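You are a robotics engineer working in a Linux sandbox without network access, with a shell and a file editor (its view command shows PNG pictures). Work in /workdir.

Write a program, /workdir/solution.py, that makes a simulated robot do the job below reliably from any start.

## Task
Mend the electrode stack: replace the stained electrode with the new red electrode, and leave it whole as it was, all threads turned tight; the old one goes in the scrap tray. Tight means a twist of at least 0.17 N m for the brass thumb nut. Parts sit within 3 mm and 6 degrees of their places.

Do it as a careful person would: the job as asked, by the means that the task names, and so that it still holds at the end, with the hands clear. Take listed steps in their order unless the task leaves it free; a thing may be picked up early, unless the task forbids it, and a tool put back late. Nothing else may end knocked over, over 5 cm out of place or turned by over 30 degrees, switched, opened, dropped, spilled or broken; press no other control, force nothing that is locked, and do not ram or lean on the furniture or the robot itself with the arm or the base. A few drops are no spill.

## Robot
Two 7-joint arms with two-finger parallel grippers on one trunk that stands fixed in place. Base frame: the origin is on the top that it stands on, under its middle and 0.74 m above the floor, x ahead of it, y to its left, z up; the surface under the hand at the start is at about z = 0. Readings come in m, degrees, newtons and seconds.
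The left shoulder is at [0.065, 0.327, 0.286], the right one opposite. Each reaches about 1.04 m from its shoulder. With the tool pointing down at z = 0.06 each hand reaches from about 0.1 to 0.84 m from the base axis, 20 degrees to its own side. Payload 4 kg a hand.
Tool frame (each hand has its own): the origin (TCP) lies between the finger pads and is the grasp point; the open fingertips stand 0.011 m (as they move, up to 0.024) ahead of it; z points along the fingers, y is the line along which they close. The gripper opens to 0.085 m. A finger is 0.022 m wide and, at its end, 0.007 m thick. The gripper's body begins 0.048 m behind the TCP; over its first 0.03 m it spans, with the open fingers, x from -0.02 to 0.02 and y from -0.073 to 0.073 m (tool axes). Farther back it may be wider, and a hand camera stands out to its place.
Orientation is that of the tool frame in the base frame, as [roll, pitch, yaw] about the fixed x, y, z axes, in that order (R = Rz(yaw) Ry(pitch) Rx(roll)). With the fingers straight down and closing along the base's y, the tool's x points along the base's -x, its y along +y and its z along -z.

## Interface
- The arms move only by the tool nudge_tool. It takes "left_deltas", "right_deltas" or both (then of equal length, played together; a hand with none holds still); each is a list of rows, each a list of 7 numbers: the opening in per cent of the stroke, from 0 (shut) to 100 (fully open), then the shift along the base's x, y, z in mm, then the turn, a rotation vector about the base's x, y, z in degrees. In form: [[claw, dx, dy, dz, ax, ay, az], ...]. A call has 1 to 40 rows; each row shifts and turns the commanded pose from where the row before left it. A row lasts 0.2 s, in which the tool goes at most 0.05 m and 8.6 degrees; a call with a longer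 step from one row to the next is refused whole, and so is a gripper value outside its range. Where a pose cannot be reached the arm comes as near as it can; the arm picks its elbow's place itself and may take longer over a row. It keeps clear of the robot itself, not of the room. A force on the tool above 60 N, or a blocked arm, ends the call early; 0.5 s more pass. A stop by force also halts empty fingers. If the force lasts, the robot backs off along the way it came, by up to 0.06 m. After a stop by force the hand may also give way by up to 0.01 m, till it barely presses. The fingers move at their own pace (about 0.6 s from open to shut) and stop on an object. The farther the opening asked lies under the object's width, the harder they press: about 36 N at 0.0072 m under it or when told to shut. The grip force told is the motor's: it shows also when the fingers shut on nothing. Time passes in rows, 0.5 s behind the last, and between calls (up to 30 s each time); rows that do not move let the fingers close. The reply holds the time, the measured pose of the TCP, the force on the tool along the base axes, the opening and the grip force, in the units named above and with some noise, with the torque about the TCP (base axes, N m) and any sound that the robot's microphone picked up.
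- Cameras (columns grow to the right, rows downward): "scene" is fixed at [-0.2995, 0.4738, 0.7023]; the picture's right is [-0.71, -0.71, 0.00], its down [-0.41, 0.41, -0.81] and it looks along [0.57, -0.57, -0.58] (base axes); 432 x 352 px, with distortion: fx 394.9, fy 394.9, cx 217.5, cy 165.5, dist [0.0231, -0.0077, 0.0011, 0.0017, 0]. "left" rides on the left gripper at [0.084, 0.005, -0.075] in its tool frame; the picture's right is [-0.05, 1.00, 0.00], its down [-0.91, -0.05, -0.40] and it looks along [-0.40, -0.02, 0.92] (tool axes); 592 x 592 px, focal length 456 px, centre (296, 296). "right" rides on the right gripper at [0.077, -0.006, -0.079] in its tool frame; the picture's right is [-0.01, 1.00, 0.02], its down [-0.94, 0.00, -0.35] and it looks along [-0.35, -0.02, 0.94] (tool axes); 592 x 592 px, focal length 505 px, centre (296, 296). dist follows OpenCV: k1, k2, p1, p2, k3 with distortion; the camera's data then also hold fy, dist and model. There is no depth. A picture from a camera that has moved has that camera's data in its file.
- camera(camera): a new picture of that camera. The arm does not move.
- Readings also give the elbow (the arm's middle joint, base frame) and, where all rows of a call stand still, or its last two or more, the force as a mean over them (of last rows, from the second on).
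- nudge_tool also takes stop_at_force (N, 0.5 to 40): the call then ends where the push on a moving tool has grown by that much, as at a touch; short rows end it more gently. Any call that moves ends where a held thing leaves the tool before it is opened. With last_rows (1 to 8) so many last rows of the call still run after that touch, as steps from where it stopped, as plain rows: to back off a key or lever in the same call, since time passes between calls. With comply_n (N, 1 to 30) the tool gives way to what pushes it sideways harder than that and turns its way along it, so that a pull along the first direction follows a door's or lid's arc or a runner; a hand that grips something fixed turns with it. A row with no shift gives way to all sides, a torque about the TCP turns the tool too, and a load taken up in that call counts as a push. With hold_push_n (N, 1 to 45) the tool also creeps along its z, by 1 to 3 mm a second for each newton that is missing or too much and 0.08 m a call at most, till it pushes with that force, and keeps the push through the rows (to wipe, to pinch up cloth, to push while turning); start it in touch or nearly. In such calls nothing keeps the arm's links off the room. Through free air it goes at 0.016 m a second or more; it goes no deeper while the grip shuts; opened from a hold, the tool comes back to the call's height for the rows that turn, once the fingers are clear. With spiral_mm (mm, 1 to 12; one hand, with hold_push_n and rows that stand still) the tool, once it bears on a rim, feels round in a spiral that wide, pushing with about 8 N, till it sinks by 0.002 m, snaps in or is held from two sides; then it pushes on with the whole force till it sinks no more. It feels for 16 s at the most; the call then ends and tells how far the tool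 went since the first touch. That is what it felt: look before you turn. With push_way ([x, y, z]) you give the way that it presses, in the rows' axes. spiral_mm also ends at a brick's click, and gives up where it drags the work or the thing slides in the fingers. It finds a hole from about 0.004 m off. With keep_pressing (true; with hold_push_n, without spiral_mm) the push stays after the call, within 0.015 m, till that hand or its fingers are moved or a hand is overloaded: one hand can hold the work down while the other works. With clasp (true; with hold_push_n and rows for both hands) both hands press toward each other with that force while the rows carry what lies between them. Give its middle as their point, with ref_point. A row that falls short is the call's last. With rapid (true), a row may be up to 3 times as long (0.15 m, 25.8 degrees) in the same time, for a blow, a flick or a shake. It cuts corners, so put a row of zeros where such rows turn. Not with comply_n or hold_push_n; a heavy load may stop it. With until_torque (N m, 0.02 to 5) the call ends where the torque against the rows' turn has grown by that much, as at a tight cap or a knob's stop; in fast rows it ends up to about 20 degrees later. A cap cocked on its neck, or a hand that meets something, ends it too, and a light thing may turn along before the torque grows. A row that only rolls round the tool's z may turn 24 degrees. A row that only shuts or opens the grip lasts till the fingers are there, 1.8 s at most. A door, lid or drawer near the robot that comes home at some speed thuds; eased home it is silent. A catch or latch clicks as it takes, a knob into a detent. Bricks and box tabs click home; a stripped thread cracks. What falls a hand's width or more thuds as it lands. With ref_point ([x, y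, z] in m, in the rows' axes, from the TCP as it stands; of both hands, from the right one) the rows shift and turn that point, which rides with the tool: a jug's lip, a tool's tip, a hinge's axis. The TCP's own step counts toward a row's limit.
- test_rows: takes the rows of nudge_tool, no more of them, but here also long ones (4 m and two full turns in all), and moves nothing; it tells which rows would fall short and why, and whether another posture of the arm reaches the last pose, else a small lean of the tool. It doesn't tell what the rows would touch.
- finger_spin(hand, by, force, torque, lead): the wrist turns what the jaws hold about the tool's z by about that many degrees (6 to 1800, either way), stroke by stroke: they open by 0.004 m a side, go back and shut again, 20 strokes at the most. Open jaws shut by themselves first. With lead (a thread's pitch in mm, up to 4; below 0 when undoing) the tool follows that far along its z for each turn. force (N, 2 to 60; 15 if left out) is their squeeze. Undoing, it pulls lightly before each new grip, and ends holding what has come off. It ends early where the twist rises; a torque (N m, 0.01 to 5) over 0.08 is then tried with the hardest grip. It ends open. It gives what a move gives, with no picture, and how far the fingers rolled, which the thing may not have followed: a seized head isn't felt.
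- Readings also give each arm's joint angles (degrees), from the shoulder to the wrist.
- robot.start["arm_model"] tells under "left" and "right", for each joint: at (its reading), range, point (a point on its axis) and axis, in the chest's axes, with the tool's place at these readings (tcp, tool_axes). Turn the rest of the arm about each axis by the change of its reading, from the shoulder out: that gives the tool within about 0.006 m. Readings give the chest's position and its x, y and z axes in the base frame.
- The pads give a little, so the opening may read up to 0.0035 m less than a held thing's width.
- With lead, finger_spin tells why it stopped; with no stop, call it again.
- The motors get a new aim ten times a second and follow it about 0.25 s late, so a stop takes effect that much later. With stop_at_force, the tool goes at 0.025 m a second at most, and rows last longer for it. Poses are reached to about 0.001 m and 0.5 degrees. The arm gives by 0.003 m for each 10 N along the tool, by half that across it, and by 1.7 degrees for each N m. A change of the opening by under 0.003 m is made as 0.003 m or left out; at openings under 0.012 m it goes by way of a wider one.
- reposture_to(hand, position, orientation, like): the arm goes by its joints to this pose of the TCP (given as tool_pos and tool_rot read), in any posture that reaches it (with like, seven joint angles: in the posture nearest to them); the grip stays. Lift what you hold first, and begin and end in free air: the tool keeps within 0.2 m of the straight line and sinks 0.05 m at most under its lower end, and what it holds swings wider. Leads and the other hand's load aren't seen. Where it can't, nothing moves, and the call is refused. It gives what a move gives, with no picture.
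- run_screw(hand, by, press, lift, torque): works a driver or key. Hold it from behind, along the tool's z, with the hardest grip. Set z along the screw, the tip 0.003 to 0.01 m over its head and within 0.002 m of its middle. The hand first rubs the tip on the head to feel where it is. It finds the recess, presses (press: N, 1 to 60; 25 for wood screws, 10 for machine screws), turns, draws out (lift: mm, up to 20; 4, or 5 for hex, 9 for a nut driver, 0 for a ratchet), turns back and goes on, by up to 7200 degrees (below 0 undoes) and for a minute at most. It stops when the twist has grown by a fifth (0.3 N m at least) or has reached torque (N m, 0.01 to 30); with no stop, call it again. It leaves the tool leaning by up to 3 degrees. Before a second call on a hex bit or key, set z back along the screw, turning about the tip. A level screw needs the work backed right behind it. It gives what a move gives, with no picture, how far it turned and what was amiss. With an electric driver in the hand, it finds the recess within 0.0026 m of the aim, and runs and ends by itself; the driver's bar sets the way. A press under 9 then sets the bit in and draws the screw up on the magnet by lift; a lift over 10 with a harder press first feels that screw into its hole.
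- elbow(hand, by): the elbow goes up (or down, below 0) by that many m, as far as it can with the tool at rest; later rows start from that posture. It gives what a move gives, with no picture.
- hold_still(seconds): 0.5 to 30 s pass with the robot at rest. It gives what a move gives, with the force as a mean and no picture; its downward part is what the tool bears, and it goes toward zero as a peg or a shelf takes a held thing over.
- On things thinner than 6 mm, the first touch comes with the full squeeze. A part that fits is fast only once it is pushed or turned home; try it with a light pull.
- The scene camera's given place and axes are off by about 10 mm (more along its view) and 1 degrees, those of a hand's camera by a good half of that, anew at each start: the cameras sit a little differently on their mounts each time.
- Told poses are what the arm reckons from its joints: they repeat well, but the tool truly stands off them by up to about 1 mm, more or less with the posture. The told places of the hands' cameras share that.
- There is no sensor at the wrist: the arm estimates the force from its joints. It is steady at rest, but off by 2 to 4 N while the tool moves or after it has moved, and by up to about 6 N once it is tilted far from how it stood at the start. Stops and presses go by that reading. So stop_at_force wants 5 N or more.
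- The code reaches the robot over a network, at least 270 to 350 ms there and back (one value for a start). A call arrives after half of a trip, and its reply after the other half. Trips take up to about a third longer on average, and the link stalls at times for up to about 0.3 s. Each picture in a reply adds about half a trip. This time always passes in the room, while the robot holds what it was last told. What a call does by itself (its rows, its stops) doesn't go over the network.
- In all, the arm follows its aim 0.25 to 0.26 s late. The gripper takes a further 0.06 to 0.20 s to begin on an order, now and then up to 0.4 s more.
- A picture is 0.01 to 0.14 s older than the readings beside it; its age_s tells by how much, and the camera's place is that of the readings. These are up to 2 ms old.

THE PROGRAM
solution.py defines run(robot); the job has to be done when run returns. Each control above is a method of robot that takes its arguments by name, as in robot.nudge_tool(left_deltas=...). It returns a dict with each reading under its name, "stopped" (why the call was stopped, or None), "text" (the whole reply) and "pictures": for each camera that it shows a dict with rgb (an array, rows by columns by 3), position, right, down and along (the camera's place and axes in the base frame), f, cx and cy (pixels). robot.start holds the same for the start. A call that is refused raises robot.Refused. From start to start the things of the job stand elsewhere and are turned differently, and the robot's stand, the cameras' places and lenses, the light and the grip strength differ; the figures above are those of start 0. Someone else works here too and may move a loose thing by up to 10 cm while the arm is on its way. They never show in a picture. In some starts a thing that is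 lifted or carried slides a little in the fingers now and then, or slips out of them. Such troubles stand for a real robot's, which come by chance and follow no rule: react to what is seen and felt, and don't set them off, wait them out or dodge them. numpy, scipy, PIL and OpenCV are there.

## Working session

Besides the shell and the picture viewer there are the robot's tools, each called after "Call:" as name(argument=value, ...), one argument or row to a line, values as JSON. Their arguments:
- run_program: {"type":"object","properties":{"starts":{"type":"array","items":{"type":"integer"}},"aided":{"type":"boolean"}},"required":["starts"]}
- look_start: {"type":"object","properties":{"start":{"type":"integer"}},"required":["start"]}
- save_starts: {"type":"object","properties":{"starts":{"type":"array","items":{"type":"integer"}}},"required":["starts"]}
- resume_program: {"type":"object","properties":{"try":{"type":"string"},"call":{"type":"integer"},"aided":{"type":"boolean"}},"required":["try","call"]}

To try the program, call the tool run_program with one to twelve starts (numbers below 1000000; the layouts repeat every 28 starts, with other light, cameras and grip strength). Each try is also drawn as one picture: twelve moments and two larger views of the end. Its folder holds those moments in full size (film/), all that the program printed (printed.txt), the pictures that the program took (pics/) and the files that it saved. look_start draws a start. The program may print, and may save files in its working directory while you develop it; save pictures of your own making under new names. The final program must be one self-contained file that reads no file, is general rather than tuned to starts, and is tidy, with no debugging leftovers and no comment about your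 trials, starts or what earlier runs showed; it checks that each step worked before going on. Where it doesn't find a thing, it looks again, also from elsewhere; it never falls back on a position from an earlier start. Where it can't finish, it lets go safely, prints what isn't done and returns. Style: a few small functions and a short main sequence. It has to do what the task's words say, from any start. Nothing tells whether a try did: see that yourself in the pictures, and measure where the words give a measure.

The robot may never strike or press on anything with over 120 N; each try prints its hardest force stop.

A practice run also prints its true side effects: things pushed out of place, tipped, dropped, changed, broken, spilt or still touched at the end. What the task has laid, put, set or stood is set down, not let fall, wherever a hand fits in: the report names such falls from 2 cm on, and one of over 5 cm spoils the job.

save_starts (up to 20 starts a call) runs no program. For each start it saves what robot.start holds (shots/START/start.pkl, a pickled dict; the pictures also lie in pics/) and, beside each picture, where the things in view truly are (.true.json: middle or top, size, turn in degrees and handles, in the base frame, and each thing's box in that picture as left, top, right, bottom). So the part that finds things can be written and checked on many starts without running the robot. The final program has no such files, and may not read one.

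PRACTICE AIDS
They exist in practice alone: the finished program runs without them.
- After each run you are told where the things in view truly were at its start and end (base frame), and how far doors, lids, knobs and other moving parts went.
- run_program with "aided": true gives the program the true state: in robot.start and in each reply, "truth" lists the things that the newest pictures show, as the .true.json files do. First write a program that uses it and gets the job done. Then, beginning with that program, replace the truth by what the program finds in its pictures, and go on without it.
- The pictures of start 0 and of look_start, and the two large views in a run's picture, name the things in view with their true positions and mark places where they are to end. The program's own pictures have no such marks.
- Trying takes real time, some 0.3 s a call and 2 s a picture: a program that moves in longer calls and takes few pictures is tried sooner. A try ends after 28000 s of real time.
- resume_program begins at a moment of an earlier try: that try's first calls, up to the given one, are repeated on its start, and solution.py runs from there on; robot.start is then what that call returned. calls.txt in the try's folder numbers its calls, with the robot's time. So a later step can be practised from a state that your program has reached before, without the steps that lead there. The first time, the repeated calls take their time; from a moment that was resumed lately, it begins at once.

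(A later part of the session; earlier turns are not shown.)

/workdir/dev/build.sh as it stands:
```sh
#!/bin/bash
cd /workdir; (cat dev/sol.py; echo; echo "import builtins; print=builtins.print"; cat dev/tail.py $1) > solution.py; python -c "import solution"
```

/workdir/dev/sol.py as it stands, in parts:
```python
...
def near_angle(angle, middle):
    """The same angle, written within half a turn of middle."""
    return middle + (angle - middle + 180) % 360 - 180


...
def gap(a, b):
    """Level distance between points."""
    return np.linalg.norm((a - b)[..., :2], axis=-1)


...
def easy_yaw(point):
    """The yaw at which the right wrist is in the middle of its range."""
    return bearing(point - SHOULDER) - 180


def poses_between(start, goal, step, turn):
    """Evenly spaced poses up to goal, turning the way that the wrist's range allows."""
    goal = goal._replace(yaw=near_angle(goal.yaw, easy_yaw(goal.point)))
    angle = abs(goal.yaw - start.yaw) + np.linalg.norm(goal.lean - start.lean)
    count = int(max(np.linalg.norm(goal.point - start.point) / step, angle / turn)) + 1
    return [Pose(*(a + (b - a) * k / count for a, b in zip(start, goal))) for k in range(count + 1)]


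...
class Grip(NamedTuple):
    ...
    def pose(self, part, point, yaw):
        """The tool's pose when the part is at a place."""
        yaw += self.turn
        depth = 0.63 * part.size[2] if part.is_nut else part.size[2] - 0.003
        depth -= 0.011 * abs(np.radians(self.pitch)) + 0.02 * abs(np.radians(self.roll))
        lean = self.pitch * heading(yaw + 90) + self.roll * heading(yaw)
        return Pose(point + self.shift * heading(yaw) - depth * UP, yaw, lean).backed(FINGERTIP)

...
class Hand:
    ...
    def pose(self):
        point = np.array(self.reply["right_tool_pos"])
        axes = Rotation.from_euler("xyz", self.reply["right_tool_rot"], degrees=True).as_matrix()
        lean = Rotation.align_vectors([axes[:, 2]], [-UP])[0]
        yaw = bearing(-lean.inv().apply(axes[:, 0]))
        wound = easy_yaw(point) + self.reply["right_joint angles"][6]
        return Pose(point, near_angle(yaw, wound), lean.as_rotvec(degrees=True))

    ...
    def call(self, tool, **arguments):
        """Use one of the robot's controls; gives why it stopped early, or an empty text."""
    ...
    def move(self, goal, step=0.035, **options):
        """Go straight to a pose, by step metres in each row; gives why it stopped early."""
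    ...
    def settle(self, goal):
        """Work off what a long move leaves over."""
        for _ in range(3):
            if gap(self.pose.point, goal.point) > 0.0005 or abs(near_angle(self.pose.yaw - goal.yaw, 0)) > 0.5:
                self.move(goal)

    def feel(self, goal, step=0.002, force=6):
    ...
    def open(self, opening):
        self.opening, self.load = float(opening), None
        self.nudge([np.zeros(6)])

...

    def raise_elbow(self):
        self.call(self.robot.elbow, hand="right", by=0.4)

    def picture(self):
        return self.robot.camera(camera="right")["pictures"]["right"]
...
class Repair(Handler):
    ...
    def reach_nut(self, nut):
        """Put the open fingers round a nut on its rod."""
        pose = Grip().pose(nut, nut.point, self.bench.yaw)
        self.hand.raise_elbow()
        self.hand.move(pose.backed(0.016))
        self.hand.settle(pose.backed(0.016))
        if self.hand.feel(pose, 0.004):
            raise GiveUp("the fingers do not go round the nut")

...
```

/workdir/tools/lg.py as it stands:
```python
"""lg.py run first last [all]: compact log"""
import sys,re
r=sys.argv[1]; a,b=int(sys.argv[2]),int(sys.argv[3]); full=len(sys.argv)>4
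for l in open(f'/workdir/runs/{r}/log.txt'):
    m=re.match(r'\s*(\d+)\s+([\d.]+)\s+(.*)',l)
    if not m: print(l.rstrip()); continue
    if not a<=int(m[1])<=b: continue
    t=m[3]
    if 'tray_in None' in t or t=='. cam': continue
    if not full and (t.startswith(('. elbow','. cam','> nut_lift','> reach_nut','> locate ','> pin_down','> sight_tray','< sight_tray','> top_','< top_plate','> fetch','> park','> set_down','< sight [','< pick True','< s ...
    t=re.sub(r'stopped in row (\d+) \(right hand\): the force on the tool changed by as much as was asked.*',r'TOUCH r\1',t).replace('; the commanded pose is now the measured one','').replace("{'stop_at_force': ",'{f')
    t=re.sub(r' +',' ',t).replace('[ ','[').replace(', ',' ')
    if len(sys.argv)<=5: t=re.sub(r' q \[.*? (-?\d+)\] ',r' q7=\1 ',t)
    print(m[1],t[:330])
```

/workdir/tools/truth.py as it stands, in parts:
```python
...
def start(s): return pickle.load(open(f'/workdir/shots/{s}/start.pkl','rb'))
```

```bash
cd /workdir && python tools/lg.py 017_start3 385 520 all | cut -c1-200
```

```text
385 . nudge 1 [0.3125 0.0372 0.1649] [180.0 -0.2 102.9] F [0.1 -2.0 -0.3] w 0.0384 q7=40 e0.66
386 . nudge 1 [0.3115 0.0378 0.165 ] [180.0 -0.2 103.0] F [1.1 -1.7 -1.6] w 0.0384 q7=40 e0.66
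387 . nudge 1 [0.3116 0.0383 0.1657] [179.9 0.3 102.6] F [0.9 -2.7 -1.9] w 0.0384 q7=40 e0.66
388 . nudge 1 [0.3121 0.0376 0.1644] [179.9 0.3 102.6] F [0.9 -2.4 -0.8] w 0.0384 q7=40 e0.66
389 . nudge 4 {f6} [0.3118 0.0366 0.1486] [-180.0 -0.3 103.1] F [1.3 -0.3 -0.4] w 0.0384 q7=40 e0.65
390 . finge 0 {'by': 1800 'lead': 1.0 'torque': 0.35} [0.3119 0.0375 0.1458] [-179.7 0.7 -157.3] F [0.4 -1.2 -1.0] w 0.0323 q7=-176 e0.60 fingers rolled: 980.0 strokes: 6
390 > nut_lift <thumb nut [0.312 0.0374 0.135 ] -77.2> [0.312 0.0374 0.1291]
391 . nudge 1 [0.3119 0.0376 0.1459] [-179.7 0.7 -157.3] F [0.3 -1.4 -1.0] w 0.0384 q7=-176 e0.60
392 . nudge 40 [0.3115 0.038 0.1738] [179.5 0.5 156.3] F [2.1 -2.5 -0.2] w 0.0384 q7=91 e0.66
393 . nudge 6 [0.3113 0.038 0.1781] [180.0 0.7 -156.8] F [0.8 -2.7 -0.4] w 0.0384 q7=132 e0.66
394 . nudge 13 [0.3127 0.0382 0.1796] [-180.0 -0.1 102.8] F [0.7 -0.9 -1.4] w 0.0384 q7=46 e0.66
395 < nut_lift 0.0023
395 > reach_nut <thumb nut [0.312 0.0374 0.1319] -77.2>
396 . elbow 0 {'by': 0.4} [0.3127 0.038 0.1792] [-180.0 0.0 102.9] F [0.4 -1.4 -1.5] w 0.0384 q7=46 e0.66 right hand out of reach approached as far as the arm can: row 1
397 . nudge 1 [0.312 0.0369 0.1622] [-180.0 0.0 102.9] F [0.3 -2.0 0.8] w 0.0384 q7=46 e0.66
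398 . nudge 1 [0.3127 0.0378 0.1619] [-180.0 -0.1 102.4] F [0.1 -1.3 0.0] w 0.0384 q7=45 e0.66
399 . nudge 1 [0.3114 0.0375 0.1617] [180.0 0.0 103.0] F [0.6 -0.6 -0.1] w 0.0384 q7=45 e0.66
400 . nudge 1 [0.3122 0.0371 0.1618] [180.0 0.0 102.9] F [-0.2 -1.1 0.2] w 0.0384 q7=46 e0.66
401 . nudge 5 {f6} [0.3112 0.0376 0.1456] [-179.9 0.0 102.9] F [2.3 -1.5 -1.1] w 0.0384 q7=45 e0.65
402 . finge 0 {'by': 1800 'lead': 1.0 'torque': 0.35} [0.3113 0.0375 0.1425] [-179.9 0.3 -157.2] F [0.8 0.0 -2.4] w 0.0323 q7=-175 e0.60 fingers rolled: 980.0 strokes: 6
402 > nut_lift <thumb nut [0.312 0.0374 0.1319] -77.2> [0.312 0.0374 0.1291]
403 . nudge 1 [0.3113 0.0375 0.1426] [-179.9 0.3 -157.2] F [0.8 -0.1 -2.3] w 0.0384 q7=-175 e0.60
404 . nudge 40 [0.3109 0.0374 0.1742] [179.8 0.1 156.1] F [1.1 -0.4 -2.0] w 0.0384 q7=91 e0.66
405 . nudge 6 [0.3103 0.0377 0.1797] [-179.9 0.1 -156.7] F [-0.1 -0.1 -2.1] w 0.0384 q7=132 e0.66
406 . nudge 13 [0.3121 0.0371 0.1795] [-179.8 0.0 102.6] F [0.4 -2.9 -1.5] w 0.0384 q7=45 e0.66
407 . cam TRUE brass thumb nut [0.312 0.038 0.123] y-76.0 t0 z[0.116 0.13];
407 < nut_lift -0.0002
407 > reach_nut <thumb nut [0.312 0.0374 0.1294] -77.2>
408 . elbow 0 {'by': 0.4} [0.3121 0.0371 0.1794] [-179.8 0.0 102.5] F [0.2 -2.8 -1.4] w 0.0384 q7=45 e0.66 right hand out of reach approached as far as the arm can: row 1
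409 . nudge 1 [0.3125 0.0375 0.1593] [-179.9 0.0 103.0] F [0.7 -1.6 -0.2] w 0.0384 q7=46 e0.66
410 . nudge 1 [0.3114 0.0369 0.1594] [179.8 0.3 102.9] F [1.4 -0.5 -1.5] w 0.0384 q7=45 e0.66
411 . nudge 1 [0.312 0.0379 0.1593] [-179.9 -0.1 102.4] F [1.1 -0.3 -0.7] w 0.0384 q7=45 e0.66
412 . nudge 5 {f6} [0.312 0.0376 0.1432] [-179.9 -0.1 102.9] F [-0.3 -2.6 1.0] w 0.0384 q7=45 e0.65
413 . finge 0 {'by': 1800 'lead': 1.0 'torque': 0.35} [0.312 0.0381 0.1424] [-180.0 0.1 -87.3] F [0.3 -3.9 -1.9] w 0.0336 q7=-118 e0.63 fingers rolled: 222.0 strokes: 3 stopped: the twist at the wrist
413 > nut_lift <thumb nut [0.312 0.0374 0.1294] -77.2> [0.312 0.0374 0.1291]
414 . nudge 1 [0.312 0.038 0.1423] [-180.0 0.1 -87.3] F [0.5 -3.7 -2.0] w 0.0384 q7=-118 e0.63
415 . nudge 2 [0.312 0.038 0.1801] [-180.0 0.1 -87.3] F [2.0 -0.9 -2.7] w 0.0384 q7=-121 e0.65
416 . nudge 24 [0.3118 0.038 0.1803] [179.9 -0.3 102.7] F [0.2 0.1 -3.1] w 0.0384 q7=45 e0.66
417 < nut_lift -0.0006
417 > start_nut <thumb nut [0.404 -0.092 0.0108] -77.2> [0.3282 -0.0337 0.1291]
417 > fetch <thumb nut [0.404 -0.092 0.0108] -77.2>
417 > pick <thumb nut [0.404 -0.092 0.0108] -77.2>
417 > locate <thumb nut [0.404 -0.092 0.0108] -77.2>
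417 > pin_down <thumb nut [0.404 -0.092 0.0108] -77.2>
418 . nudge 2 [0.3117 0.0376 0.2203] [179.9 -0.3 102.7] F [-0.4 -0.5 -1.8] w 0.0384 q7=45 e0.67
419 . nudge 5 [0.447 -0.0523 0.219 ] [-179.6 -0.1 102.8] F [-0.6 -0.9 -2.6] w 0.0384 q7=66 e0.66
420 < sight [[0.404 -0.0924 0.0108]]
421 . nudge 3 [0.3486 -0.075 0.2202] [179.7 0.3 102.8] F [0.5 -0.5 -2.7] w 0.0384 q7=59 e0.69
422 < sight [[0.4035 -0.0926 0.0108]]
422 < pin_down True <thumb nut [0.4039 -0.093 0.0095] -77.2>
422 < choose_grip G(0 0 0 0 0.016)
423 . nudge 1 [0.3486 -0.0753 0.2199] [179.9 0.4 102.8] F [0.6 -0.1 -2.6] w 0.0384 q7=59 e0.69
424 . nudge 2 [0.4042 -0.0929 0.2202] [180.0 -0.3 103.0] F [-0.6 -1.5 -0.2] w 0.0384 q7=68 e0.68
425 . nudge 5 [0.4023 -0.0928 0.0672] [179.8 0.2 102.9] F [0.6 0.5 -1.2] w 0.0384 q7=66 e0.63
426 . nudge 1 [0.4049 -0.0924 0.069 ] [180.0 -0.2 103.0] F [1.2 0.2 -2.2] w 0.0384 q7=67 e0.63
427 . nudge 1 [0.4033 -0.093 0.0687] [-179.9 -0.2 102.9] F [2.0 -0.6 -2.5] w 0.0384 q7=67 e0.64
428 . nudge 1 [0.4045 -0.0934 0.0681] [-180.0 0.5 102.4] F [0.7 -1.4 -0.9] w 0.0384 q7=66 e0.63
429 < near_hole 0.0001
430 . nudge 12 {f6} [0.4028 -0.0937 0.0239] [-179.9 -0.2 103.0] F [2.1 -0.6 0.5] w 0.0384 q7=66 e0.61
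431 < near_hole -0.0001
432 . nudge 1 [0.4032 -0.0929 0.0236] [-179.9 -0.2 103.0] F [2.1 -1.4 0.8] w 0.0221 q7=66 e0.61
433 . nudge 3 [0.4036 -0.0932 0.069 ] [179.7 0.2 103.0] F [0.5 -0.5 -3.5] w 0.0221 q7=67 e0.64
433 < pick True
433 > thread_on <thumb nut [0.4039 -0.093 0.0095] -77.2> [0.3282 -0.0337 0.1291] 0.1366
434 . nudge 4 [0.4035 -0.0932 0.1829] [179.7 0.2 103.0] F [0.8 -1.7 -2.1] w 0.0221 q7=67 e0.68
435 . nudge 3 [0.3283 -0.0341 0.1846] [180.0 -0.2 102.7] F [1.4 -0.9 -2.4] w 0.0221 q7=53 e0.68
436 . nudge 1 [0.3285 -0.0327 0.1701] [-179.9 -0.2 102.7] F [0.7 -1.4 -2.2] w 0.0221 q7=54 e0.68
437 . nudge 1 [0.3285 -0.0345 0.1692] [-179.9 0.5 103.2] F [0.2 -1.4 -2.0] w 0.0221 q7=54 e0.68
438 . nudge 1 [0.3279 -0.0337 0.1693] [-179.9 -0.2 102.7] F [0.4 -1.3 -1.2] w 0.0221 q7=54 e0.68
439 . nudge 9 {f6} [0.3281 -0.0334 0.1524] [-179.9 -0.2 102.7] F [0.7 -1.4 -1.7] w 0.0221 q7=54 e0.67
440 . nudge 4 {f6} [0.3286 -0.0336 0.1495] [180.0 -0.1 102.7] F [0.6 -0.6 -1.7] w 0.0221 q7=54 e0.67 TOUCH r4
441 . nudge 4 {f6} [0.3286 -0.0336 0.1495] [180.0 -0.1 102.7] F [0.5 -0.9 -1.9] w 0.0221 q7=54 e0.67 TOUCH r4
441 < thread_on True
442 . finge 0 {'by': 360 'lead': 1.0} [0.3284 -0.0337 0.1486] [-179.7 0.2 -77.0] F [0.5 -1.8 -1.5] w 0.0328 q7=-102 e0.66 fingers rolled: 360.0 strokes: 3
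442 > nut_lift <thumb nut [0.4039 -0.093 0.0095] -77.2> [0.3282 -0.0337 0.1291]
443 . nudge 1 [0.3284 -0.0337 0.1485] [-179.7 0.2 -77.0] F [0.3 -1.9 -1.4] w 0.0387 q7=-102 e0.66
444 . nudge 1 [0.3284 -0.0338 0.1801] [-179.6 0.2 -77.0] F [2.3 -1.1 -2.4] w 0.0387 q7=-105 e0.67
445 . nudge 23 [0.3283 -0.0337 0.1801] [179.6 -0.1 102.8] F [0.0 -1.9 0.5] w 0.0387 q7=55 e0.68
446 < nut_lift 0.0054
446 > tighten <thumb nut [0.3282 -0.0337 0.135 ] -77.2> [0.3282 -0.0337 0.1291]
446 > nut_lift <thumb nut [0.3282 -0.0337 0.135 ] -77.2> [0.3282 -0.0337 0.1291]
447 . nudge 1 [0.3286 -0.0337 0.1798] [179.7 -0.2 102.7] F [0.3 -1.7 0.8] w 0.0387 q7=55 e0.68
448 . nudge 1 [0.3286 -0.0337 0.1798] [179.7 -0.2 102.7] F [0.3 -1.9 1.1] w 0.0387 q7=55 e0.68
449 . nudge 1 [0.3278 -0.0332 0.1789] [-179.9 0.2 102.7] F [1.7 -1.2 1.7] w 0.0387 q7=54 e0.68
450 < nut_lift 0.0054
450 > reach_nut <thumb nut [0.3282 -0.0337 0.135 ] -77.2>
451 . elbow 0 {'by': 0.4} [0.3279 -0.0332 0.179 ] [-179.9 0.1 102.7] F [1.6 -1.3 1.9] w 0.0387 q7=54 e0.68 right hand out of reach approached as far as the arm can: row 1
452 . nudge 1 [0.3278 -0.0341 0.1647] [-179.9 0.2 102.7] F [0.5 -0.9 -0.3] w 0.0387 q7=54 e0.68
453 . nudge 1 [0.3287 -0.0336 0.165 ] [179.7 -0.2 103.2] F [0.3 -1.4 -0.6] w 0.0387 q7=55 e0.68
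454 . nudge 1 [0.3286 -0.0336 0.1651] [-179.9 0.1 102.7] F [0.7 -1.5 -1.4] w 0.0387 q7=54 e0.68
455 . nudge 5 {f6} [0.3274 -0.034 0.1493] [-179.9 0.2 102.7] F [-0.1 -0.9 -0.7] w 0.0387 q7=54 e0.67
456 . finge 0 {'by': 1800 'lead': 1.0 'torque': 0.35} [0.3291 -0.0337 0.1464] [179.8 -0.4 -176.7] F [0.1 -2.1 -1.3] w 0.0328 q7=-175 e0.58 fingers rolled: 1000.0 strokes: 6
456 > nut_lift <thumb nut [0.3282 -0.0337 0.135 ] -77.2> [0.3282 -0.0337 0.1291]
457 . nudge 1 [0.3291 -0.0337 0.1464] [179.8 -0.4 -176.7] F [0.2 -2.2 -1.2] w 0.0387 q7=-175 e0.58
458 . nudge 40 [0.329 -0.0337 0.1746] [-179.4 -0.3 136.7] F [-1.1 -0.9 -0.5] w 0.0387 q7=90 e0.68
459 . nudge 6 [0.3294 -0.0342 0.1781] [-180.0 -0.4 -176.4] F [-0.2 -1.2 -2.5] w 0.0387 q7=132 e0.68
460 . nudge 11 [0.3282 -0.0338 0.1798] [180.0 0.3 102.7] F [2.0 -0.8 -1.7] w 0.0387 q7=59 e0.68
461 . cam TRUE brass thumb nut [0.329 -0.033 0.125] y-90.0 t0 z[0.118 0.133];
461 < nut_lift 0.0027
461 > reach_nut <thumb nut [0.3282 -0.0337 0.1323] -77.2>
462 . elbow 0 {'by': 0.4} [0.3282 -0.0338 0.1797] [180.0 0.3 102.9] F [1.9 -1.0 -2.0] w 0.0387 q7=59 e0.68 right hand out of reach approached as far as the arm can: row 1
463 . nudge 1 [0.3283 -0.0337 0.1623] [-180.0 -0.3 102.9] F [-0.5 -2.3 -1.1] w 0.0387 q7=60 e0.68
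464 . nudge 5 {f6} [0.3282 -0.0338 0.1454] [-179.9 0.3 102.9] F [-0.2 -1.7 0.9] w 0.0387 q7=59 e0.67
465 . finge 0 {'by': 1800 'lead': 1.0 'torque': 0.35} [0.3287 -0.034 0.1441] [179.5 -0.4 -177.5] F [0.3 -2.2 -0.7] w 0.0323 q7=-175 e0.58 fingers rolled: 1000.0 strokes: 6
465 > nut_lift <thumb nut [0.3282 -0.0337 0.1323] -77.2> [0.3282 -0.0337 0.1291]
466 . nudge 1 [0.3287 -0.034 0.1441] [179.5 -0.4 -177.5] F [0.2 -2.3 -0.7] w 0.0384 q7=-175 e0.58
467 . nudge 40 [0.3293 -0.0338 0.1761] [179.8 -0.5 135.6] F [0.6 -1.5 -1.1] w 0.0384 q7=90 e0.68
468 . nudge 6 [0.3294 -0.0342 0.1807] [179.4 -0.3 -177.4] F [0.5 -0.8 -1.2] w 0.0384 q7=132 e0.68
469 . nudge 11 [0.3279 -0.0336 0.1798] [-180.0 0.2 102.7] F [0.4 -2.0 -1.4] w 0.0384 q7=59 e0.68
470 . cam TRUE brass thumb nut [0.329 -0.033 0.123] y-12.0 t0 z[0.116 0.13];
470 < nut_lift -0.0000
470 > reach_nut <thumb nut [0.3282 -0.0337 0.1296] -77.2>
471 . elbow 0 {'by': 0.4} [0.3279 -0.0336 0.18 ] [-180.0 0.2 102.9] F [0.2 -2.0 -1.4] w 0.0384 q7=59 e0.68 right hand out of reach approached as far as the arm can: row 1
472 . nudge 1 [0.3278 -0.034 0.1593] [-180.0 0.3 102.9] F [-0.3 -1.9 -0.6] w 0.0384 q7=60 e0.67
473 . nudge 1 [0.3285 -0.0331 0.1593] [-180.0 -0.5 102.9] F [-0.6 -1.1 -0.8] w 0.0384 q7=60 e0.67
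474 . nudge 1 [0.3285 -0.0338 0.1595] [-180.0 0.2 102.9] F [-0.1 -0.8 -1.4] w 0.0384 q7=60 e0.67
475 . nudge 4 {f6} [0.3281 -0.0345 0.1437] [-180.0 0.2 102.9] F [0.2 -1.7 0.6] w 0.0384 q7=60 e0.67
476 . finge 0 {'by': 1800 'lead': 1.0 'torque': 0.35} [0.3288 -0.0336 0.1431] [-179.9 -0.1 15.0] F [0.5 -2.3 -1.6] w 0.0333 q7=-18 e0.67 fingers rolled: 121.0 strokes: 3 stopped: the twist at the wris
476 > nut_lift <thumb nut [0.3282 -0.0337 0.1296] -77.2> [0.3282 -0.0337 0.1291]
477 . nudge 1 [0.3288 -0.0337 0.1431] [-179.9 -0.1 15.0] F [0.2 -2.1 -1.8] w 0.0384 q7=-18 e0.67
478 . nudge 2 [0.329 -0.0337 0.1801] [-179.9 -0.2 15.0] F [0.3 -1.7 -3.2] w 0.0384 q7=-21 e0.68
479 . nudge 12 [0.3276 -0.0337 0.1798] [179.9 0.2 103.2] F [1.1 -1.5 -0.8] w 0.0384 q7=57 e0.68
480 . cam TRUE brass thumb nut [0.329 -0.033 0.122] y-153.0 t0 z[0.115 0.13];
480 < nut_lift -0.0004
480 > tighten <thumb nut [0.312 0.0374 0.1291] -77.2> [0.312 0.0374 0.1291]
481 . nudge 3 [0.3123 0.0367 0.1796] [-179.7 -0.2 102.5] F [1.4 -2.2 -1.6] w 0.0384 q7=50 e0.66
481 > nut_lift <thumb nut [0.312 0.0374 0.1291] -77.2> [0.312 0.0374 0.1291]
482 . nudge 1 [0.3113 0.0375 0.1795] [-179.8 -0.2 102.5] F [1.5 -2.3 -1.6] w 0.0384 q7=50 e0.66
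483 . nudge 1 [0.3114 0.0374 0.1796] [-179.8 -0.2 102.5] F [1.5 -2.3 -1.7] w 0.0384 q7=50 e0.66
484 . nudge 1 [0.3129 0.0379 0.1798] [179.9 0.1 103.1] F [1.2 -2.5 -1.6] w 0.0384 q7=50 e0.66
485 < nut_lift -0.0006
485 > reach_nut <thumb nut [0.312 0.0374 0.129 ] -77.2>
486 . elbow 0 {'by': 0.4} [0.3128 0.0378 0.1797] [179.9 0.1 103.0] F [1.2 -2.4 -1.6] w 0.0384 q7=50 e0.66 right hand out of reach approached as far as the arm can: row 1
487 . nudge 1 [0.3113 0.0365 0.158 ] [179.9 0.2 103.0] F [0.7 -1.4 1.1] w 0.0384 q7=50 e0.66
488 . nudge 1 [0.3119 0.0381 0.1599] [-179.8 -0.3 102.5] F [0.4 -2.0 0.4] w 0.0384 q7=50 e0.66
489 . nudge 1 [0.3128 0.0373 0.1583] [179.9 0.2 103.1] F [0.2 -2.0 1.0] w 0.0384 q7=50 e0.66
490 . nudge 1 [0.3113 0.0371 0.1595] [179.9 0.1 103.0] F [0.5 -1.5 0.1] w 0.0384 q7=50 e0.66
491 . nudge 5 {f6} [0.3117 0.038 0.1421] [-179.9 -0.1 102.7] F [-0.7 -2.1 1.0] w 0.0384 q7=50 e0.65
492 . finge 0 {'by': 1800 'lead': 1.0 'torque': 0.35} [0.3118 0.0378 0.142 ] [180.0 -0.1 101.6] F [0.3 -0.6 -0.3] w 0.0328 q7=49 e0.65 fingers rolled: 0.0 strokes: 2 stopped: the twist at the wrist ro
492 > nut_lift <thumb nut [0.312 0.0374 0.129 ] -77.2> [0.312 0.0374 0.1291]
493 . nudge 1 [0.3118 0.0378 0.1419] [180.0 -0.1 101.6] F [0.3 -0.7 -0.5] w 0.0387 q7=49 e0.65
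494 . nudge 2 [0.3117 0.0377 0.1806] [180.0 -0.1 101.5] F [-0.6 -1.8 -2.5] w 0.0387 q7=48 e0.66
495 . nudge 1 [0.3124 0.0374 0.1788] [-179.9 -0.1 102.9] F [-0.5 0.1 -0.3] w 0.0387 q7=50 e0.66
496 < nut_lift -0.0008
496 > tighten <thumb nut [0.3282 -0.0337 0.1293] -77.2> [0.3282 -0.0337 0.1291]
497 . nudge 3 [0.3279 -0.0344 0.1788] [180.0 -0.3 102.9] F [-0.7 0.9 0.1] w 0.0387 q7=57 e0.68
497 > nut_lift <thumb nut [0.3282 -0.0337 0.1293] -77.2> [0.3282 -0.0337 0.1291]
498 . nudge 1 [0.3278 -0.0339 0.1787] [-179.9 -0.1 102.9] F [-0.9 1.0 0.4] w 0.0387 q7=57 e0.68
499 . nudge 1 [0.3283 -0.0331 0.1806] [-180.0 -0.1 102.9] F [-0.5 -0.7 -1.0] w 0.0387 q7=57 e0.68
500 . nudge 1 [0.3276 -0.0342 0.1789] [-179.9 -0.1 102.9] F [0.6 -0.2 -1.2] w 0.0387 q7=57 e0.68
501 < nut_lift -0.0002
501 > reach_nut <thumb nut [0.3282 -0.0337 0.1294] -77.2>
502 . elbow 0 {'by': 0.4} [0.3276 -0.0341 0.1791] [-180.0 -0.1 102.9] F [0.6 -0.1 -1.2] w 0.0387 q7=57 e0.68 right hand out of reach approached as far as the arm can: row 1
503 . nudge 1 [0.3282 -0.0339 0.1595] [-180.0 0.6 103.0] F [1.4 -1.1 0.0] w 0.0387 q7=56 e0.67
504 . nudge 5 {f6} [0.3288 -0.0338 0.1435] [180.0 -0.1 102.9] F [2.2 -0.3 0.5] w 0.0387 q7=57 e0.67
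505 . finge 0 {'by': 1800 'lead': 1.0 'torque': 0.35} [0.3286 -0.0338 0.1436] [-179.8 -0.1 100.4] F [-0.9 -2.5 -0.8] w 0.0323 q7=55 e0.67 fingers rolled: 2.0 strokes: 2 stopped: the twist at the wrist
505 > nut_lift <thumb nut [0.3282 -0.0337 0.1294] -77.2> [0.3282 -0.0337 0.1291]
506 . nudge 1 [0.3286 -0.0338 0.1436] [-179.8 -0.1 100.4] F [-1.0 -2.4 -0.9] w 0.0384 q7=55 e0.67
507 . nudge 2 [0.3285 -0.0341 0.18 ] [-179.9 -0.1 100.4] F [0.3 -2.5 -2.4] w 0.0384 q7=54 e0.68
508 . nudge 1 [0.3283 -0.034 0.179 ] [-179.8 0.0 102.8] F [0.4 -3.4 -1.0] w 0.0384 q7=56 e0.68
509 < nut_lift -0.0002
509 > stand_clear
510 . nudge 1 [0.3283 -0.0339 0.1792] [-179.8 -0.1 102.8] F [0.4 -3.2 -1.2] w 0.0504 q7=56 e0.68
511 . nudge 8 [0.3284 -0.0336 0.331 ] [-179.9 -0.1 102.8] F [-0.4 -2.2 -2.4] w 0.0504 q7=56 e0.70
511 PRINT calls 511 sim 1663.7 cpu 7
```

```bash
cd /workdir && python - <<'E'
s=open('dev/sol.py').read()
s=s.replace('''    """Evenly spaced poses up to goal, turning the way that the wrist's range allows."""
    goal = goal._replace(yaw=near_angle(goal.yaw, easy_yaw(goal.point)))
''','''    """Evenly spaced poses up to goal, turning the way that the wrist's range allows."""
    on_the_spot = gap(start.point, goal.point) < 0.03 and abs(near_angle(goal.yaw - start.yaw, 0)) < 10
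    goal = goal._replace(yaw=near_angle(goal.yaw, start.yaw if on_the_spot else easy_yaw(goal.point)))
''')
s=s.replace('''        for _ in range(3):
            if gap(self.pose.point, goal.point) > 0.0005 or abs(near_angle(self.pose.yaw - goal.yaw, 0)) > 0.5:
                self.move(goal)
''','''        for _ in range(2):
            if gap(self.pose.point, goal.point) > 0.0008 or abs(near_angle(self.pose.yaw - goal.yaw, 0)) > 0.7:
                self.move(goal)
''')
s=s.replace('''    def raise_elbow(self):
        self.call(self.robot.elbow, hand="right", by=0.4)

''','')
s=s.replace('''        self.hand.raise_elbow()
''','')
open('dev/sol.py','w').write(s)
E
dev/build.sh
```

```text
(no output)
```

Call:
run_program(
  starts=[14,15,20,1,16,0,9,8,17,22],
  aided=true,
)

```text
start 14: the program ran to its end; ended at 787 s after 299 calls; force stops 0; side effects: none; picture: runs/018_start14/film.png
truly, at the start (base frame, m): white electrode middle [0.171, 0.033, 0.019], turned -56.0 degrees; green electrode middle [0.171, 0.033, 0.036], turned -56.0 degrees; red electrode middle [0.108, -0.012, 0.004], turned 123.0 degrees; yellow electrode middle [0.171, 0.033, 0.067], turned -56.0 degrees; purple electrode middle [0.171, 0.033, 0.082], turned -56.0 degrees; blue electrode middle [0.171, 0.033, 0.098], turned -56.0 degrees; clamp bar middle [0.171, 0.033, 0.111], turned -56.0 degrees; brass thumb nut middle [0.15, 0.064, 0.125], turned -130.0 degrees; brass thumb nut middle [0.191, 0.003, 0.125], turned -41.0 degrees; stained electrode middle [0.171, 0.033, 0.051], turned -56.0 degrees; scrap tray inside top [0.181, -0.157, 0.001], turned -60.0 degrees; leaflet middle [0.353, 0.148, 0.129], turned -43.0 degrees; scrap tray middle [0.181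, -0.157, 0.009], turned -60.0 degrees; spares case middle [0.567, -0.219, 0.024], turned -44.0 degrees
truly, at the end (base frame, m): white electrode middle [0.171, 0.034, 0.019], turned -56.0 degrees; green electrode middle [0.171, 0.034, 0.036], turned -56.0 degrees; red electrode middle [0.17, 0.034, 0.051], turned -56.0 degrees; yellow electrode middle [0.325, -0.446, 0.004], turned -56.0 degrees; purple electrode middle [0.356, -0.364, 0.004], turned -56.0 degrees; blue electrode middle [0.371, -0.091, 0.004], turned -56.0 degrees; clamp bar middle [0.276, -0.107, 0.003], turned -56.0 degrees; brass thumb nut middle [0.084, 0.115, 0.004], turned -140.0 degrees; stained electrode middle [0.183, -0.154, 0.008], turned -58.0 degrees; scrap tray inside top [0.181, -0.157, 0.001], turned -61.0 degrees; spares case middle [0.567, -0.219, 0.024], turned -44.0 degrees
Stopped: the yellow electrode could not be picked up. Not done: stack rebuilt with the red electrode; both nuts tight.
calls 299 sim 786.9 cpu 6

start 15: the program ran to its end; ended at 1436 s after 457 calls; force stops 0; side effects: none; picture: runs/018_start15/film.png
truly, at the start (base frame, m): white electrode middle [0.234, -0.054, 0.018], turned -95.0 degrees; green electrode middle [0.234, -0.054, 0.036], turned -95.0 degrees; red electrode middle [0.053, 0.123, 0.002], turned 136.0 degrees; yellow electrode middle [0.234, -0.054, 0.07], turned -95.0 degrees; purple electrode middle [0.234, -0.054, 0.087], turned -95.0 degrees; blue electrode middle [0.234, -0.054, 0.103], turned -95.0 degrees; clamp bar middle [0.234, -0.054, 0.118], turned -95.0 degrees; brass thumb nut middle [0.237, -0.014, 0.132], turned -95.0 degrees; brass thumb nut middle [0.23, -0.094, 0.134], turned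 169.0 degrees; stained electrode middle [0.234, -0.054, 0.053], turned -95.0 degrees; scrap tray inside top [0.059, -0.173, -0.002], turned -81.0 degrees; leaflet middle [0.439, -0.094, 0.127], turned -81.0 degrees
truly, at the end (base frame, m): white electrode middle [0.234, -0.054, 0.018], turned -95.0 degrees; green electrode middle [0.234, -0.054, 0.036], turned -95.0 degrees; red electrode middle [0.234, -0.054, 0.052], turned 85.0 degrees; yellow electrode middle [0.234, -0.054, 0.069], turned -94.0 degrees; purple electrode middle [0.234, -0.055, 0.086], turned -95.0 degrees; blue electrode middle [0.233, -0.054, 0.103], turned -95.0 degrees; clamp bar middle [0.233, -0.055, 0.117], turned -95.0 degrees; brass thumb nut middle [0.237, -0.014, 0.132], turned -85.0 degrees; brass thumb nut middle [0.23, -0.094, 0.132], turned -80.0 degrees; stained electrode middle [0.058, -0.175, 0.007], turned 121.0 degrees; scrap tray inside top [0.059, -0.173, -0.002], turned -81.0 degrees; leaflet middle [0.439, -0.094, 0.127], turned -81.0 degrees; scrap tray middle [0.059, -0.173, 0.007], turned -81.0 degrees
calls 457 sim 1435.9 cpu 7

start 20: the program ran to its end; ended at 1021 s after 136 calls; force stops 0; side effects: none; picture: runs/018_start20/film.png
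truly, at the start (base frame, m): white electrode middle [0.322, 0.066, 0.016], turned -85.0 degrees; green electrode middle [0.322, 0.066, 0.034], turned -85.0 degrees; red electrode middle [0.434, 0.068, 0.001], turned -93.0 degrees; yellow electrode middle [0.322, 0.066, 0.068], turned -85.0 degrees; purple electrode middle [0.322, 0.066, 0.085], turned -85.0 degrees; blue electrode middle [0.322, 0.066, 0.102], turned -85.0 degrees; clamp bar middle [0.322, 0.066, 0.116], turned -85.0 degrees; brass thumb nut middle [0.318, 0.106, 0.132], turned -56.0 degrees; brass thumb nut middle [0.325, 0.026, 0.132], turned 28.0 degrees; stained electrode middle [0.322, 0.066, 0.051], turned -85.0 degrees; scrap tray inside top [0.171, -0.115, -0.004], turned -50.0 degrees; leaflet middle [0.594, 0.025, 0.125], turned -80.0 degrees; scrap tray middle [0.171, -0.115, 0.005], turned -50.0 degrees
truly, at the end (base frame, m): white electrode middle [0.322, 0.066, 0.016], turned -85.0 degrees; green electrode middle [0.322, 0.066, 0.034], turned -85.0 degrees; red electrode middle [0.434, 0.068, 0.001], turned -93.0 degrees; yellow electrode middle [0.322, 0.066, 0.068], turned -85.0 degrees; purple electrode middle [0.322, 0.066, 0.085], turned -85.0 degrees; blue electrode middle [0.322, 0.066, 0.102], turned -85.0 degrees; clamp bar middle [0.322, 0.066, 0.116], turned -85.0 degrees; brass thumb nut middle [0.318, 0.106, 0.137], turned -77.0 degrees; brass thumb nut middle [0.325, 0.026, 0.132], turned 28.0 degrees; stained electrode middle [0.322, 0.066, 0.051], turned -85.0 degrees; scrap tray inside top [0.171, -0.115, -0.004], turned -50.0 degrees; leaflet middle [0.594, 0.025, 0.125], turned -80.0 degrees; scrap tray middle [0.171, -0.115, 0.005], turned -50.0 degrees
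Stopped: the thumb nut does not come off. Not done: stained electrode to the scrap tray; stack rebuilt with the red electrode; both nuts tight.
calls 136 sim 1021.0 cpu 3

start 1: the program ran to its end; ended at 1479 s after 442 calls; force stops 0; side effects: none; picture: runs/018_start1/film.png
truly, at the start (base frame, m): white electrode middle [0.265, -0.195, 0.016], turned -92.0 degrees; green electrode middle [0.265, -0.195, 0.032], turned -92.0 degrees; red electrode middle [0.248, 0.021, 0.002], turned 15.0 degrees; yellow electrode middle [0.265, -0.195, 0.061], turned -92.0 degrees; purple electrode middle [0.265, -0.195, 0.076], turned -92.0 degrees; blue electrode middle [0.265, -0.195, 0.091], turned -92.0 degrees; clamp bar middle [0.265, -0.195, 0.104], turned -92.0 degrees; brass thumb nut middle [0.264, -0.23, 0.118], turned -43.0 degrees; stained electrode middle [0.265, -0.195, 0.047], turned -92.0 degrees; scrap tray inside top [0.255, -0.401, -0.002], turned -120.0 degrees; leaflet middle [0.507, -0.223, 0.127], turned -102.0 degrees; spares case middle [0.485, -0.685, 0.02], turned -99.0 degrees; scrap tray middle [0.255, -0.401, 0.006], turned -120.0 degrees
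truly, at the end (base frame, m): white electrode middle [0.265, -0.195, 0.015], turned -92.0 degrees; green electrode middle [0.265, -0.195, 0.031], turned -92.0 degrees; red electrode middle [0.265, -0.194, 0.046], turned 88.0 degrees; yellow electrode middle [0.265, -0.195, 0.061], turned -92.0 degrees; purple electrode middle [0.266, -0.194, 0.076], turned -92.0 degrees; blue electrode middle [0.266, -0.195, 0.091], turned -92.0 degrees; clamp bar middle [0.266, -0.195, 0.104], turned -92.0 degrees; brass thumb nut middle [0.267, -0.159, 0.117], turned -111.0 degrees; brass thumb nut middle [0.264, -0.23, 0.117], turned -103.0 degrees; stained electrode middle [0.256, -0.403, 0.005], turned -121.0 degrees; scrap tray inside top [0.256, -0.4, -0.002], turned -120.0 degrees; leaflet middle [0.507, -0.223, 0.127], turned -102.0 degrees; scrap tray middle [0.256, -0.4, 0.006], turned -120.0 degrees
the clamp bar slipped out of the fingers
calls 442 sim 1479.2 cpu 7

start 16: the program ran to its end; ended at 1456 s after 441 calls; force stops 0; side effects: none; picture: runs/018_start16/film.png
truly, at the start (base frame, m): white electrode middle [0.318, 0.014, 0.019], turned -104.0 degrees; green electrode middle [0.318, 0.014, 0.036], turned -104.0 degrees; red electrode middle [0.101, 0.107, 0.003], turned -141.0 degrees; yellow electrode middle [0.318, 0.014, 0.07], turned -104.0 degrees; purple electrode middle [0.318, 0.014, 0.086], turned -104.0 degrees; blue electrode middle [0.318, 0.014, 0.103], turned -104.0 degrees; clamp bar middle [0.318, 0.014, 0.118], turned -104.0 degrees; brass thumb nut middle [0.328, 0.052, 0.132], turned -92.0 degrees; brass thumb nut middle [0.309, -0.025, 0.134], turned -30.0 degrees; stained electrode middle [0.318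, 0.014, 0.053], turned -104.0 degrees; scrap tray inside top [0.149, -0.047, -0.001], turned -86.0 degrees; leaflet middle [0.521, 0.083, 0.127], turned -101.0 degrees; service case middle [0.6, 0.438, 0.03], turned -104.0 degrees; scrap tray middle [0.149, -0.047, 0.008], turned -86.0 degrees
truly, at the end (base frame, m): white electrode middle [0.318, 0.013, 0.018], turned -104.0 degrees; green electrode middle [0.318, 0.014, 0.036], turned -104.0 degrees; red electrode middle [0.318, 0.013, 0.053], turned -104.0 degrees; yellow electrode middle [0.318, 0.014, 0.069], turned -104.0 degrees; purple electrode middle [0.318, 0.013, 0.086], turned -104.0 degrees; blue electrode middle [0.318, 0.013, 0.102], turned -104.0 degrees; clamp bar middle [0.318, 0.014, 0.117], turned -104.0 degrees; brass thumb nut middle [0.328, 0.052, 0.131], turned 8.0 degrees; brass thumb nut middle [0.309, -0.025, 0.131], turned 13.0 degrees; stained electrode middle [0.147, -0.047, 0.007], turned -66.0 degrees; scrap tray inside top [0.15, -0.047, -0.001], turned -86.0 degrees; leaflet middle [0.521, 0.083, 0.127], turned -101.0 degrees; scrap tray middle [0.15, -0.047, 0.008], turned -86.0 degrees
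calls 441 sim 1456.2 cpu 7

start 0: the program ran to its end; ended at 1684 s after 463 calls; force stops 0; side effects: none; picture: runs/018_start0/film.png
truly, at the start (base frame, m): white electrode middle [0.321, 0.058, 0.022], turned -98.0 degrees; green electrode middle [0.321, 0.058, 0.039], turned -98.0 degrees; red electrode middle [0.211, 0.174, 0.008], turned -178.0 degrees; yellow electrode middle [0.321, 0.058, 0.07], turned -98.0 degrees; purple electrode middle [0.321, 0.058, 0.086], turned -98.0 degrees; blue electrode middle [0.321, 0.058, 0.102], turned -98.0 degrees; clamp bar middle [0.321, 0.058, 0.115], turned -98.0 degrees; brass thumb nut middle [0.326, 0.095, 0.129], turned -98.0 degrees; brass thumb nut middle [0.316, 0.021, 0.129], turned -98.0 degrees; stained electrode middle [0.321, 0.058, 0.055], turned -98.0 degrees; leaflet middle [0.53, 0.024, 0.132], turned -78.0 degrees; spares case middle [0.432, -0.417, 0.026], turned 85.0 degrees
truly, at the end (base frame, m): white electrode middle [0.321, 0.058, 0.022], turned -98.0 degrees; green electrode middle [0.321, 0.058, 0.039], turned -98.0 degrees; red electrode middle [0.321, 0.059, 0.055], turned -98.0 degrees; yellow electrode middle [0.321, 0.058, 0.07], turned -98.0 degrees; purple electrode middle [0.321, 0.058, 0.086], turned -98.0 degrees; blue electrode middle [0.321, 0.057, 0.102], turned -98.0 degrees; clamp bar middle [0.321, 0.057, 0.115], turned -98.0 degrees; brass thumb nut middle [0.326, 0.095, 0.128], turned 122.0 degrees; brass thumb nut middle [0.316, 0.021, 0.128], turned 47.0 degrees; stained electrode middle [0.119, -0.109, 0.012], turned -118.0 degrees; scrap tray inside top [0.118, -0.11, 0.004], turned -118.0 degrees; leaflet middle [0.53,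 0.024, 0.132], turned -78.0 degrees; scrap tray middle [0.118, -0.11, 0.012], turned -118.0 degrees
calls 463 sim 1683.4 cpu 7

start 9: the program ran to its end; ended at 1355 s after 435 calls; force stops 0; side effects: none; picture: runs/018_start9/film.png
truly, at the start (base frame, m): white electrode middle [0.251, -0.005, 0.02], turned -95.0 degrees; green electrode middle [0.251, -0.005, 0.037], turned -95.0 degrees; red electrode middle [0.202, 0.173, 0.004], turned 179.0 degrees; yellow electrode middle [0.251, -0.005, 0.07], turned -95.0 degrees; purple electrode middle [0.251, -0.005, 0.087], turned -95.0 degrees; blue electrode middle [0.251, -0.005, 0.104], turned -95.0 degrees; clamp bar middle [0.251, -0.005, 0.118], turned -95.0 degrees; brass thumb nut middle [0.255, 0.034, 0.133], turned 164.0 degrees; brass thumb nut middle [0.247, -0.045, 0.132], turned -95.0 degrees; stained electrode middle [0.251, -0.005, 0.054], turned -95.0 degrees; scrap tray inside top [0.091, -0.152, 0.0], turned -78.0 degrees; leaflet middle [0.477, 0.038, 0.129], turned -96.0 degrees; service case middle [0.466, 0.456, 0.034], turned -95.0 degrees; spares case middle [0.407, -0.456, 0.022], turned -111.0 degrees
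truly, at the end (base frame, m): white electrode middle [0.251, -0.005, 0.02], turned -95.0 degrees; green electrode middle [0.251, -0.005, 0.037], turned -95.0 degrees; red electrode middle [0.251, -0.005, 0.054], turned -95.0 degrees; yellow electrode middle [0.251, -0.006, 0.07], turned 85.0 degrees; purple electrode middle [0.252, -0.005, 0.087], turned -96.0 degrees; blue electrode middle [0.251, -0.005, 0.103], turned -95.0 degrees; clamp bar middle [0.251, -0.006, 0.118], turned -96.0 degrees; brass thumb nut middle [0.255, 0.034, 0.132], turned 39.0 degrees; brass thumb nut middle [0.247, -0.045, 0.132], turned 52.0 degrees; stained electrode middle [0.09, -0.153, 0.008], turned 103.0 degrees; scrap tray inside top [0.091, -0.151, 0.0], turned -78.0 degrees; leaflet middle [0.477, 0.038, 0.129], turned -96.0 degrees; scrap tray middle [0.091, -0.151, 0.009], turned -78.0 degrees
calls 435 sim 1354.9 cpu 7

start 8: the program ran to its end; ended at 1657 s after 464 calls; force stops 0; side effects: none; picture: runs/018_start8/film.png
truly, at the start (base frame, m): white electrode middle [0.27, 0.033, 0.023], turned -75.0 degrees; green electrode middle [0.27, 0.033, 0.041], turned -75.0 degrees; red electrode middle [0.227, 0.187, 0.007], turned 92.0 degrees; yellow electrode middle [0.27, 0.033, 0.076], turned -75.0 degrees; purple electrode middle [0.27, 0.033, 0.093], turned -75.0 degrees; blue electrode middle [0.27, 0.033, 0.11], turned -75.0 degrees; clamp bar middle [0.27, 0.033, 0.125], turned -75.0 degrees; brass thumb nut middle [0.26, 0.073, 0.14], turned -75.0 degrees; brass thumb nut middle [0.28, -0.007, 0.14], turned -75.0 degrees; stained electrode middle [0.27, 0.033, 0.059], turned -75.0 degrees; leaflet middle [0.504, 0.055, 0.131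], turned -57.0 degrees; scrap tray middle [0.211, -0.21, 0.012], turned -72.0 degrees
truly, at the end (base frame, m): white electrode middle [0.27, 0.033, 0.023], turned -75.0 degrees; green electrode middle [0.27, 0.033, 0.041], turned -75.0 degrees; red electrode middle [0.27, 0.034, 0.059], turned 104.0 degrees; yellow electrode middle [0.271, 0.033, 0.076], turned -75.0 degrees; purple electrode middle [0.27, 0.033, 0.093], turned -76.0 degrees; blue electrode middle [0.27, 0.033, 0.11], turned -76.0 degrees; clamp bar middle [0.27, 0.033, 0.125], turned -76.0 degrees; brass thumb nut middle [0.26, 0.073, 0.14], turned 86.0 degrees; brass thumb nut middle [0.28, -0.007, 0.14], turned 22.0 degrees; stained electrode middle [0.214, -0.207, 0.011], turned -70.0 degrees; scrap tray inside top [0.211, -0.21, 0.003], turned -72.0 degrees; leaflet middle [0.504, 0.055, 0.131], turned -57.0 degrees; scrap tray middle [0.211, -0.21, 0.012], turned -72.0 degrees
calls 464 sim 1657.0 cpu 7

start 17: the program ran to its end; ended at 1529 s after 508 calls; force stops 0; side effects: none; picture: runs/018_start17/film.png
truly, at the start (base frame, m): white electrode middle [0.252, 0.009, 0.014], turned -95.0 degrees; green electrode middle [0.252, 0.009, 0.031], turned -95.0 degrees; red electrode middle [0.279, 0.146, -0.001], turned 101.0 degrees; yellow electrode middle [0.252, 0.009, 0.062], turned -95.0 degrees; purple electrode middle [0.252, 0.009, 0.078], turned -95.0 degrees; blue electrode middle [0.252, 0.009, 0.093], turned -95.0 degrees; clamp bar middle [0.252, 0.009, 0.107], turned -95.0 degrees; brass thumb nut middle [0.256, 0.046, 0.121], turned -60.0 degrees; brass thumb nut middle [0.249, -0.028, 0.122], turned 132.0 degrees; stained electrode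 middle [0.252, 0.009, 0.046], turned -95.0 degrees; leaflet middle [0.483, -0.056, 0.124], turned -97.0 degrees; service case middle [0.472, 0.435, 0.025], turned -84.0 degrees
truly, at the end (base frame, m): white electrode middle [0.252, 0.01, 0.014], turned -96.0 degrees; green electrode middle [0.253, 0.01, 0.03], turned -95.0 degrees; red electrode middle [0.253, 0.01, 0.046], turned 85.0 degrees; yellow electrode middle [0.252, 0.009, 0.061], turned 84.0 degrees; purple electrode middle [0.252, 0.01, 0.077], turned -96.0 degrees; blue electrode middle [0.252, 0.009, 0.093], turned -96.0 degrees; clamp bar middle [0.252, 0.01, 0.106], turned -96.0 degrees; brass thumb nut middle [0.256, 0.046, 0.119], turned 21.0 degrees; brass thumb nut middle [0.249, -0.028, 0.119], turned 179.0 degrees; stained electrode middle [0.139, -0.155, 0.003], turned -136.0 degrees; scrap tray inside top [0.139, -0.153, -0.005], turned -134.0 degrees; leaflet middle [0.483, -0.056, 0.124], turned -97.0 degrees; scrap tray middle [0.139, -0.153, 0.004], turned -134.0 degrees
the yellow electrode slipped out of the fingers
calls 508 sim 1529.2 cpu 10

start 22: the program ran to its end; ended at 1384 s after 434 calls; force stops 0; side effects: none; picture: runs/018_start22/film.png
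truly, at the start (base frame, m): white electrode middle [0.311, 0.011, 0.013], turned -82.0 degrees; green electrode middle [0.311, 0.011, 0.029], turned -82.0 degrees; red electrode middle [0.207, 0.139, -0.001], turned 1.0 degrees; yellow electrode middle [0.311, 0.011, 0.059], turned -82.0 degrees; purple electrode middle [0.311, 0.011, 0.074], turned -82.0 degrees; blue electrode middle [0.311, 0.011, 0.089], turned -82.0 degrees; clamp bar middle [0.311, 0.011, 0.102], turned -82.0 degrees; brass thumb nut middle [0.306, 0.047, 0.116], turned -120.0 degrees; brass thumb nut middle [0.316, -0.024, 0.115], turned 172.0 degrees; stained electrode middle [0.311, 0.011, 0.044], turned -82.0 degrees; scrap tray inside top [0.2, -0.169, -0.004], turned -89.0 degrees; leaflet middle [0.548, 0.116, 0.125], turned -89.0 degrees; spares case middle [0.526, -0.409, 0.018], turned -111.0 degrees; service case middle [0.451, 0.472, 0.028], turned -94.0 degrees; scrap tray middle [0.2, -0.169, 0.004], turned -89.0 degrees
truly, at the end (base frame, m): white electrode middle [0.311, 0.012, 0.013], turned -82.0 degrees; green electrode middle [0.311, 0.012, 0.029], turned -82.0 degrees; red electrode middle [0.311, 0.012, 0.044], turned -82.0 degrees; yellow electrode middle [0.311, 0.011, 0.059], turned -83.0 degrees; purple electrode middle [0.311, 0.012, 0.074], turned -82.0 degrees; blue electrode middle [0.311, 0.012, 0.089], turned -82.0 degrees; clamp bar middle [0.311, 0.012, 0.102], turned -82.0 degrees; brass thumb nut middle [0.306, 0.047, 0.114], turned 104.0 degrees; brass thumb nut middle [0.316, -0.024, 0.114], turned 74.0 degrees; stained electrode middle [0.2, -0.168, 0.003], turned -89.0 degrees; scrap tray inside top [0.2, -0.169, -0.004], turned -89.0 degrees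; leaflet middle [0.548, 0.116, 0.125], turned -89.0 degrees; scrap tray middle [0.2, -0.169, 0.004], turned -89.0 degrees
calls 434 sim 1383.7 cpu 6
```

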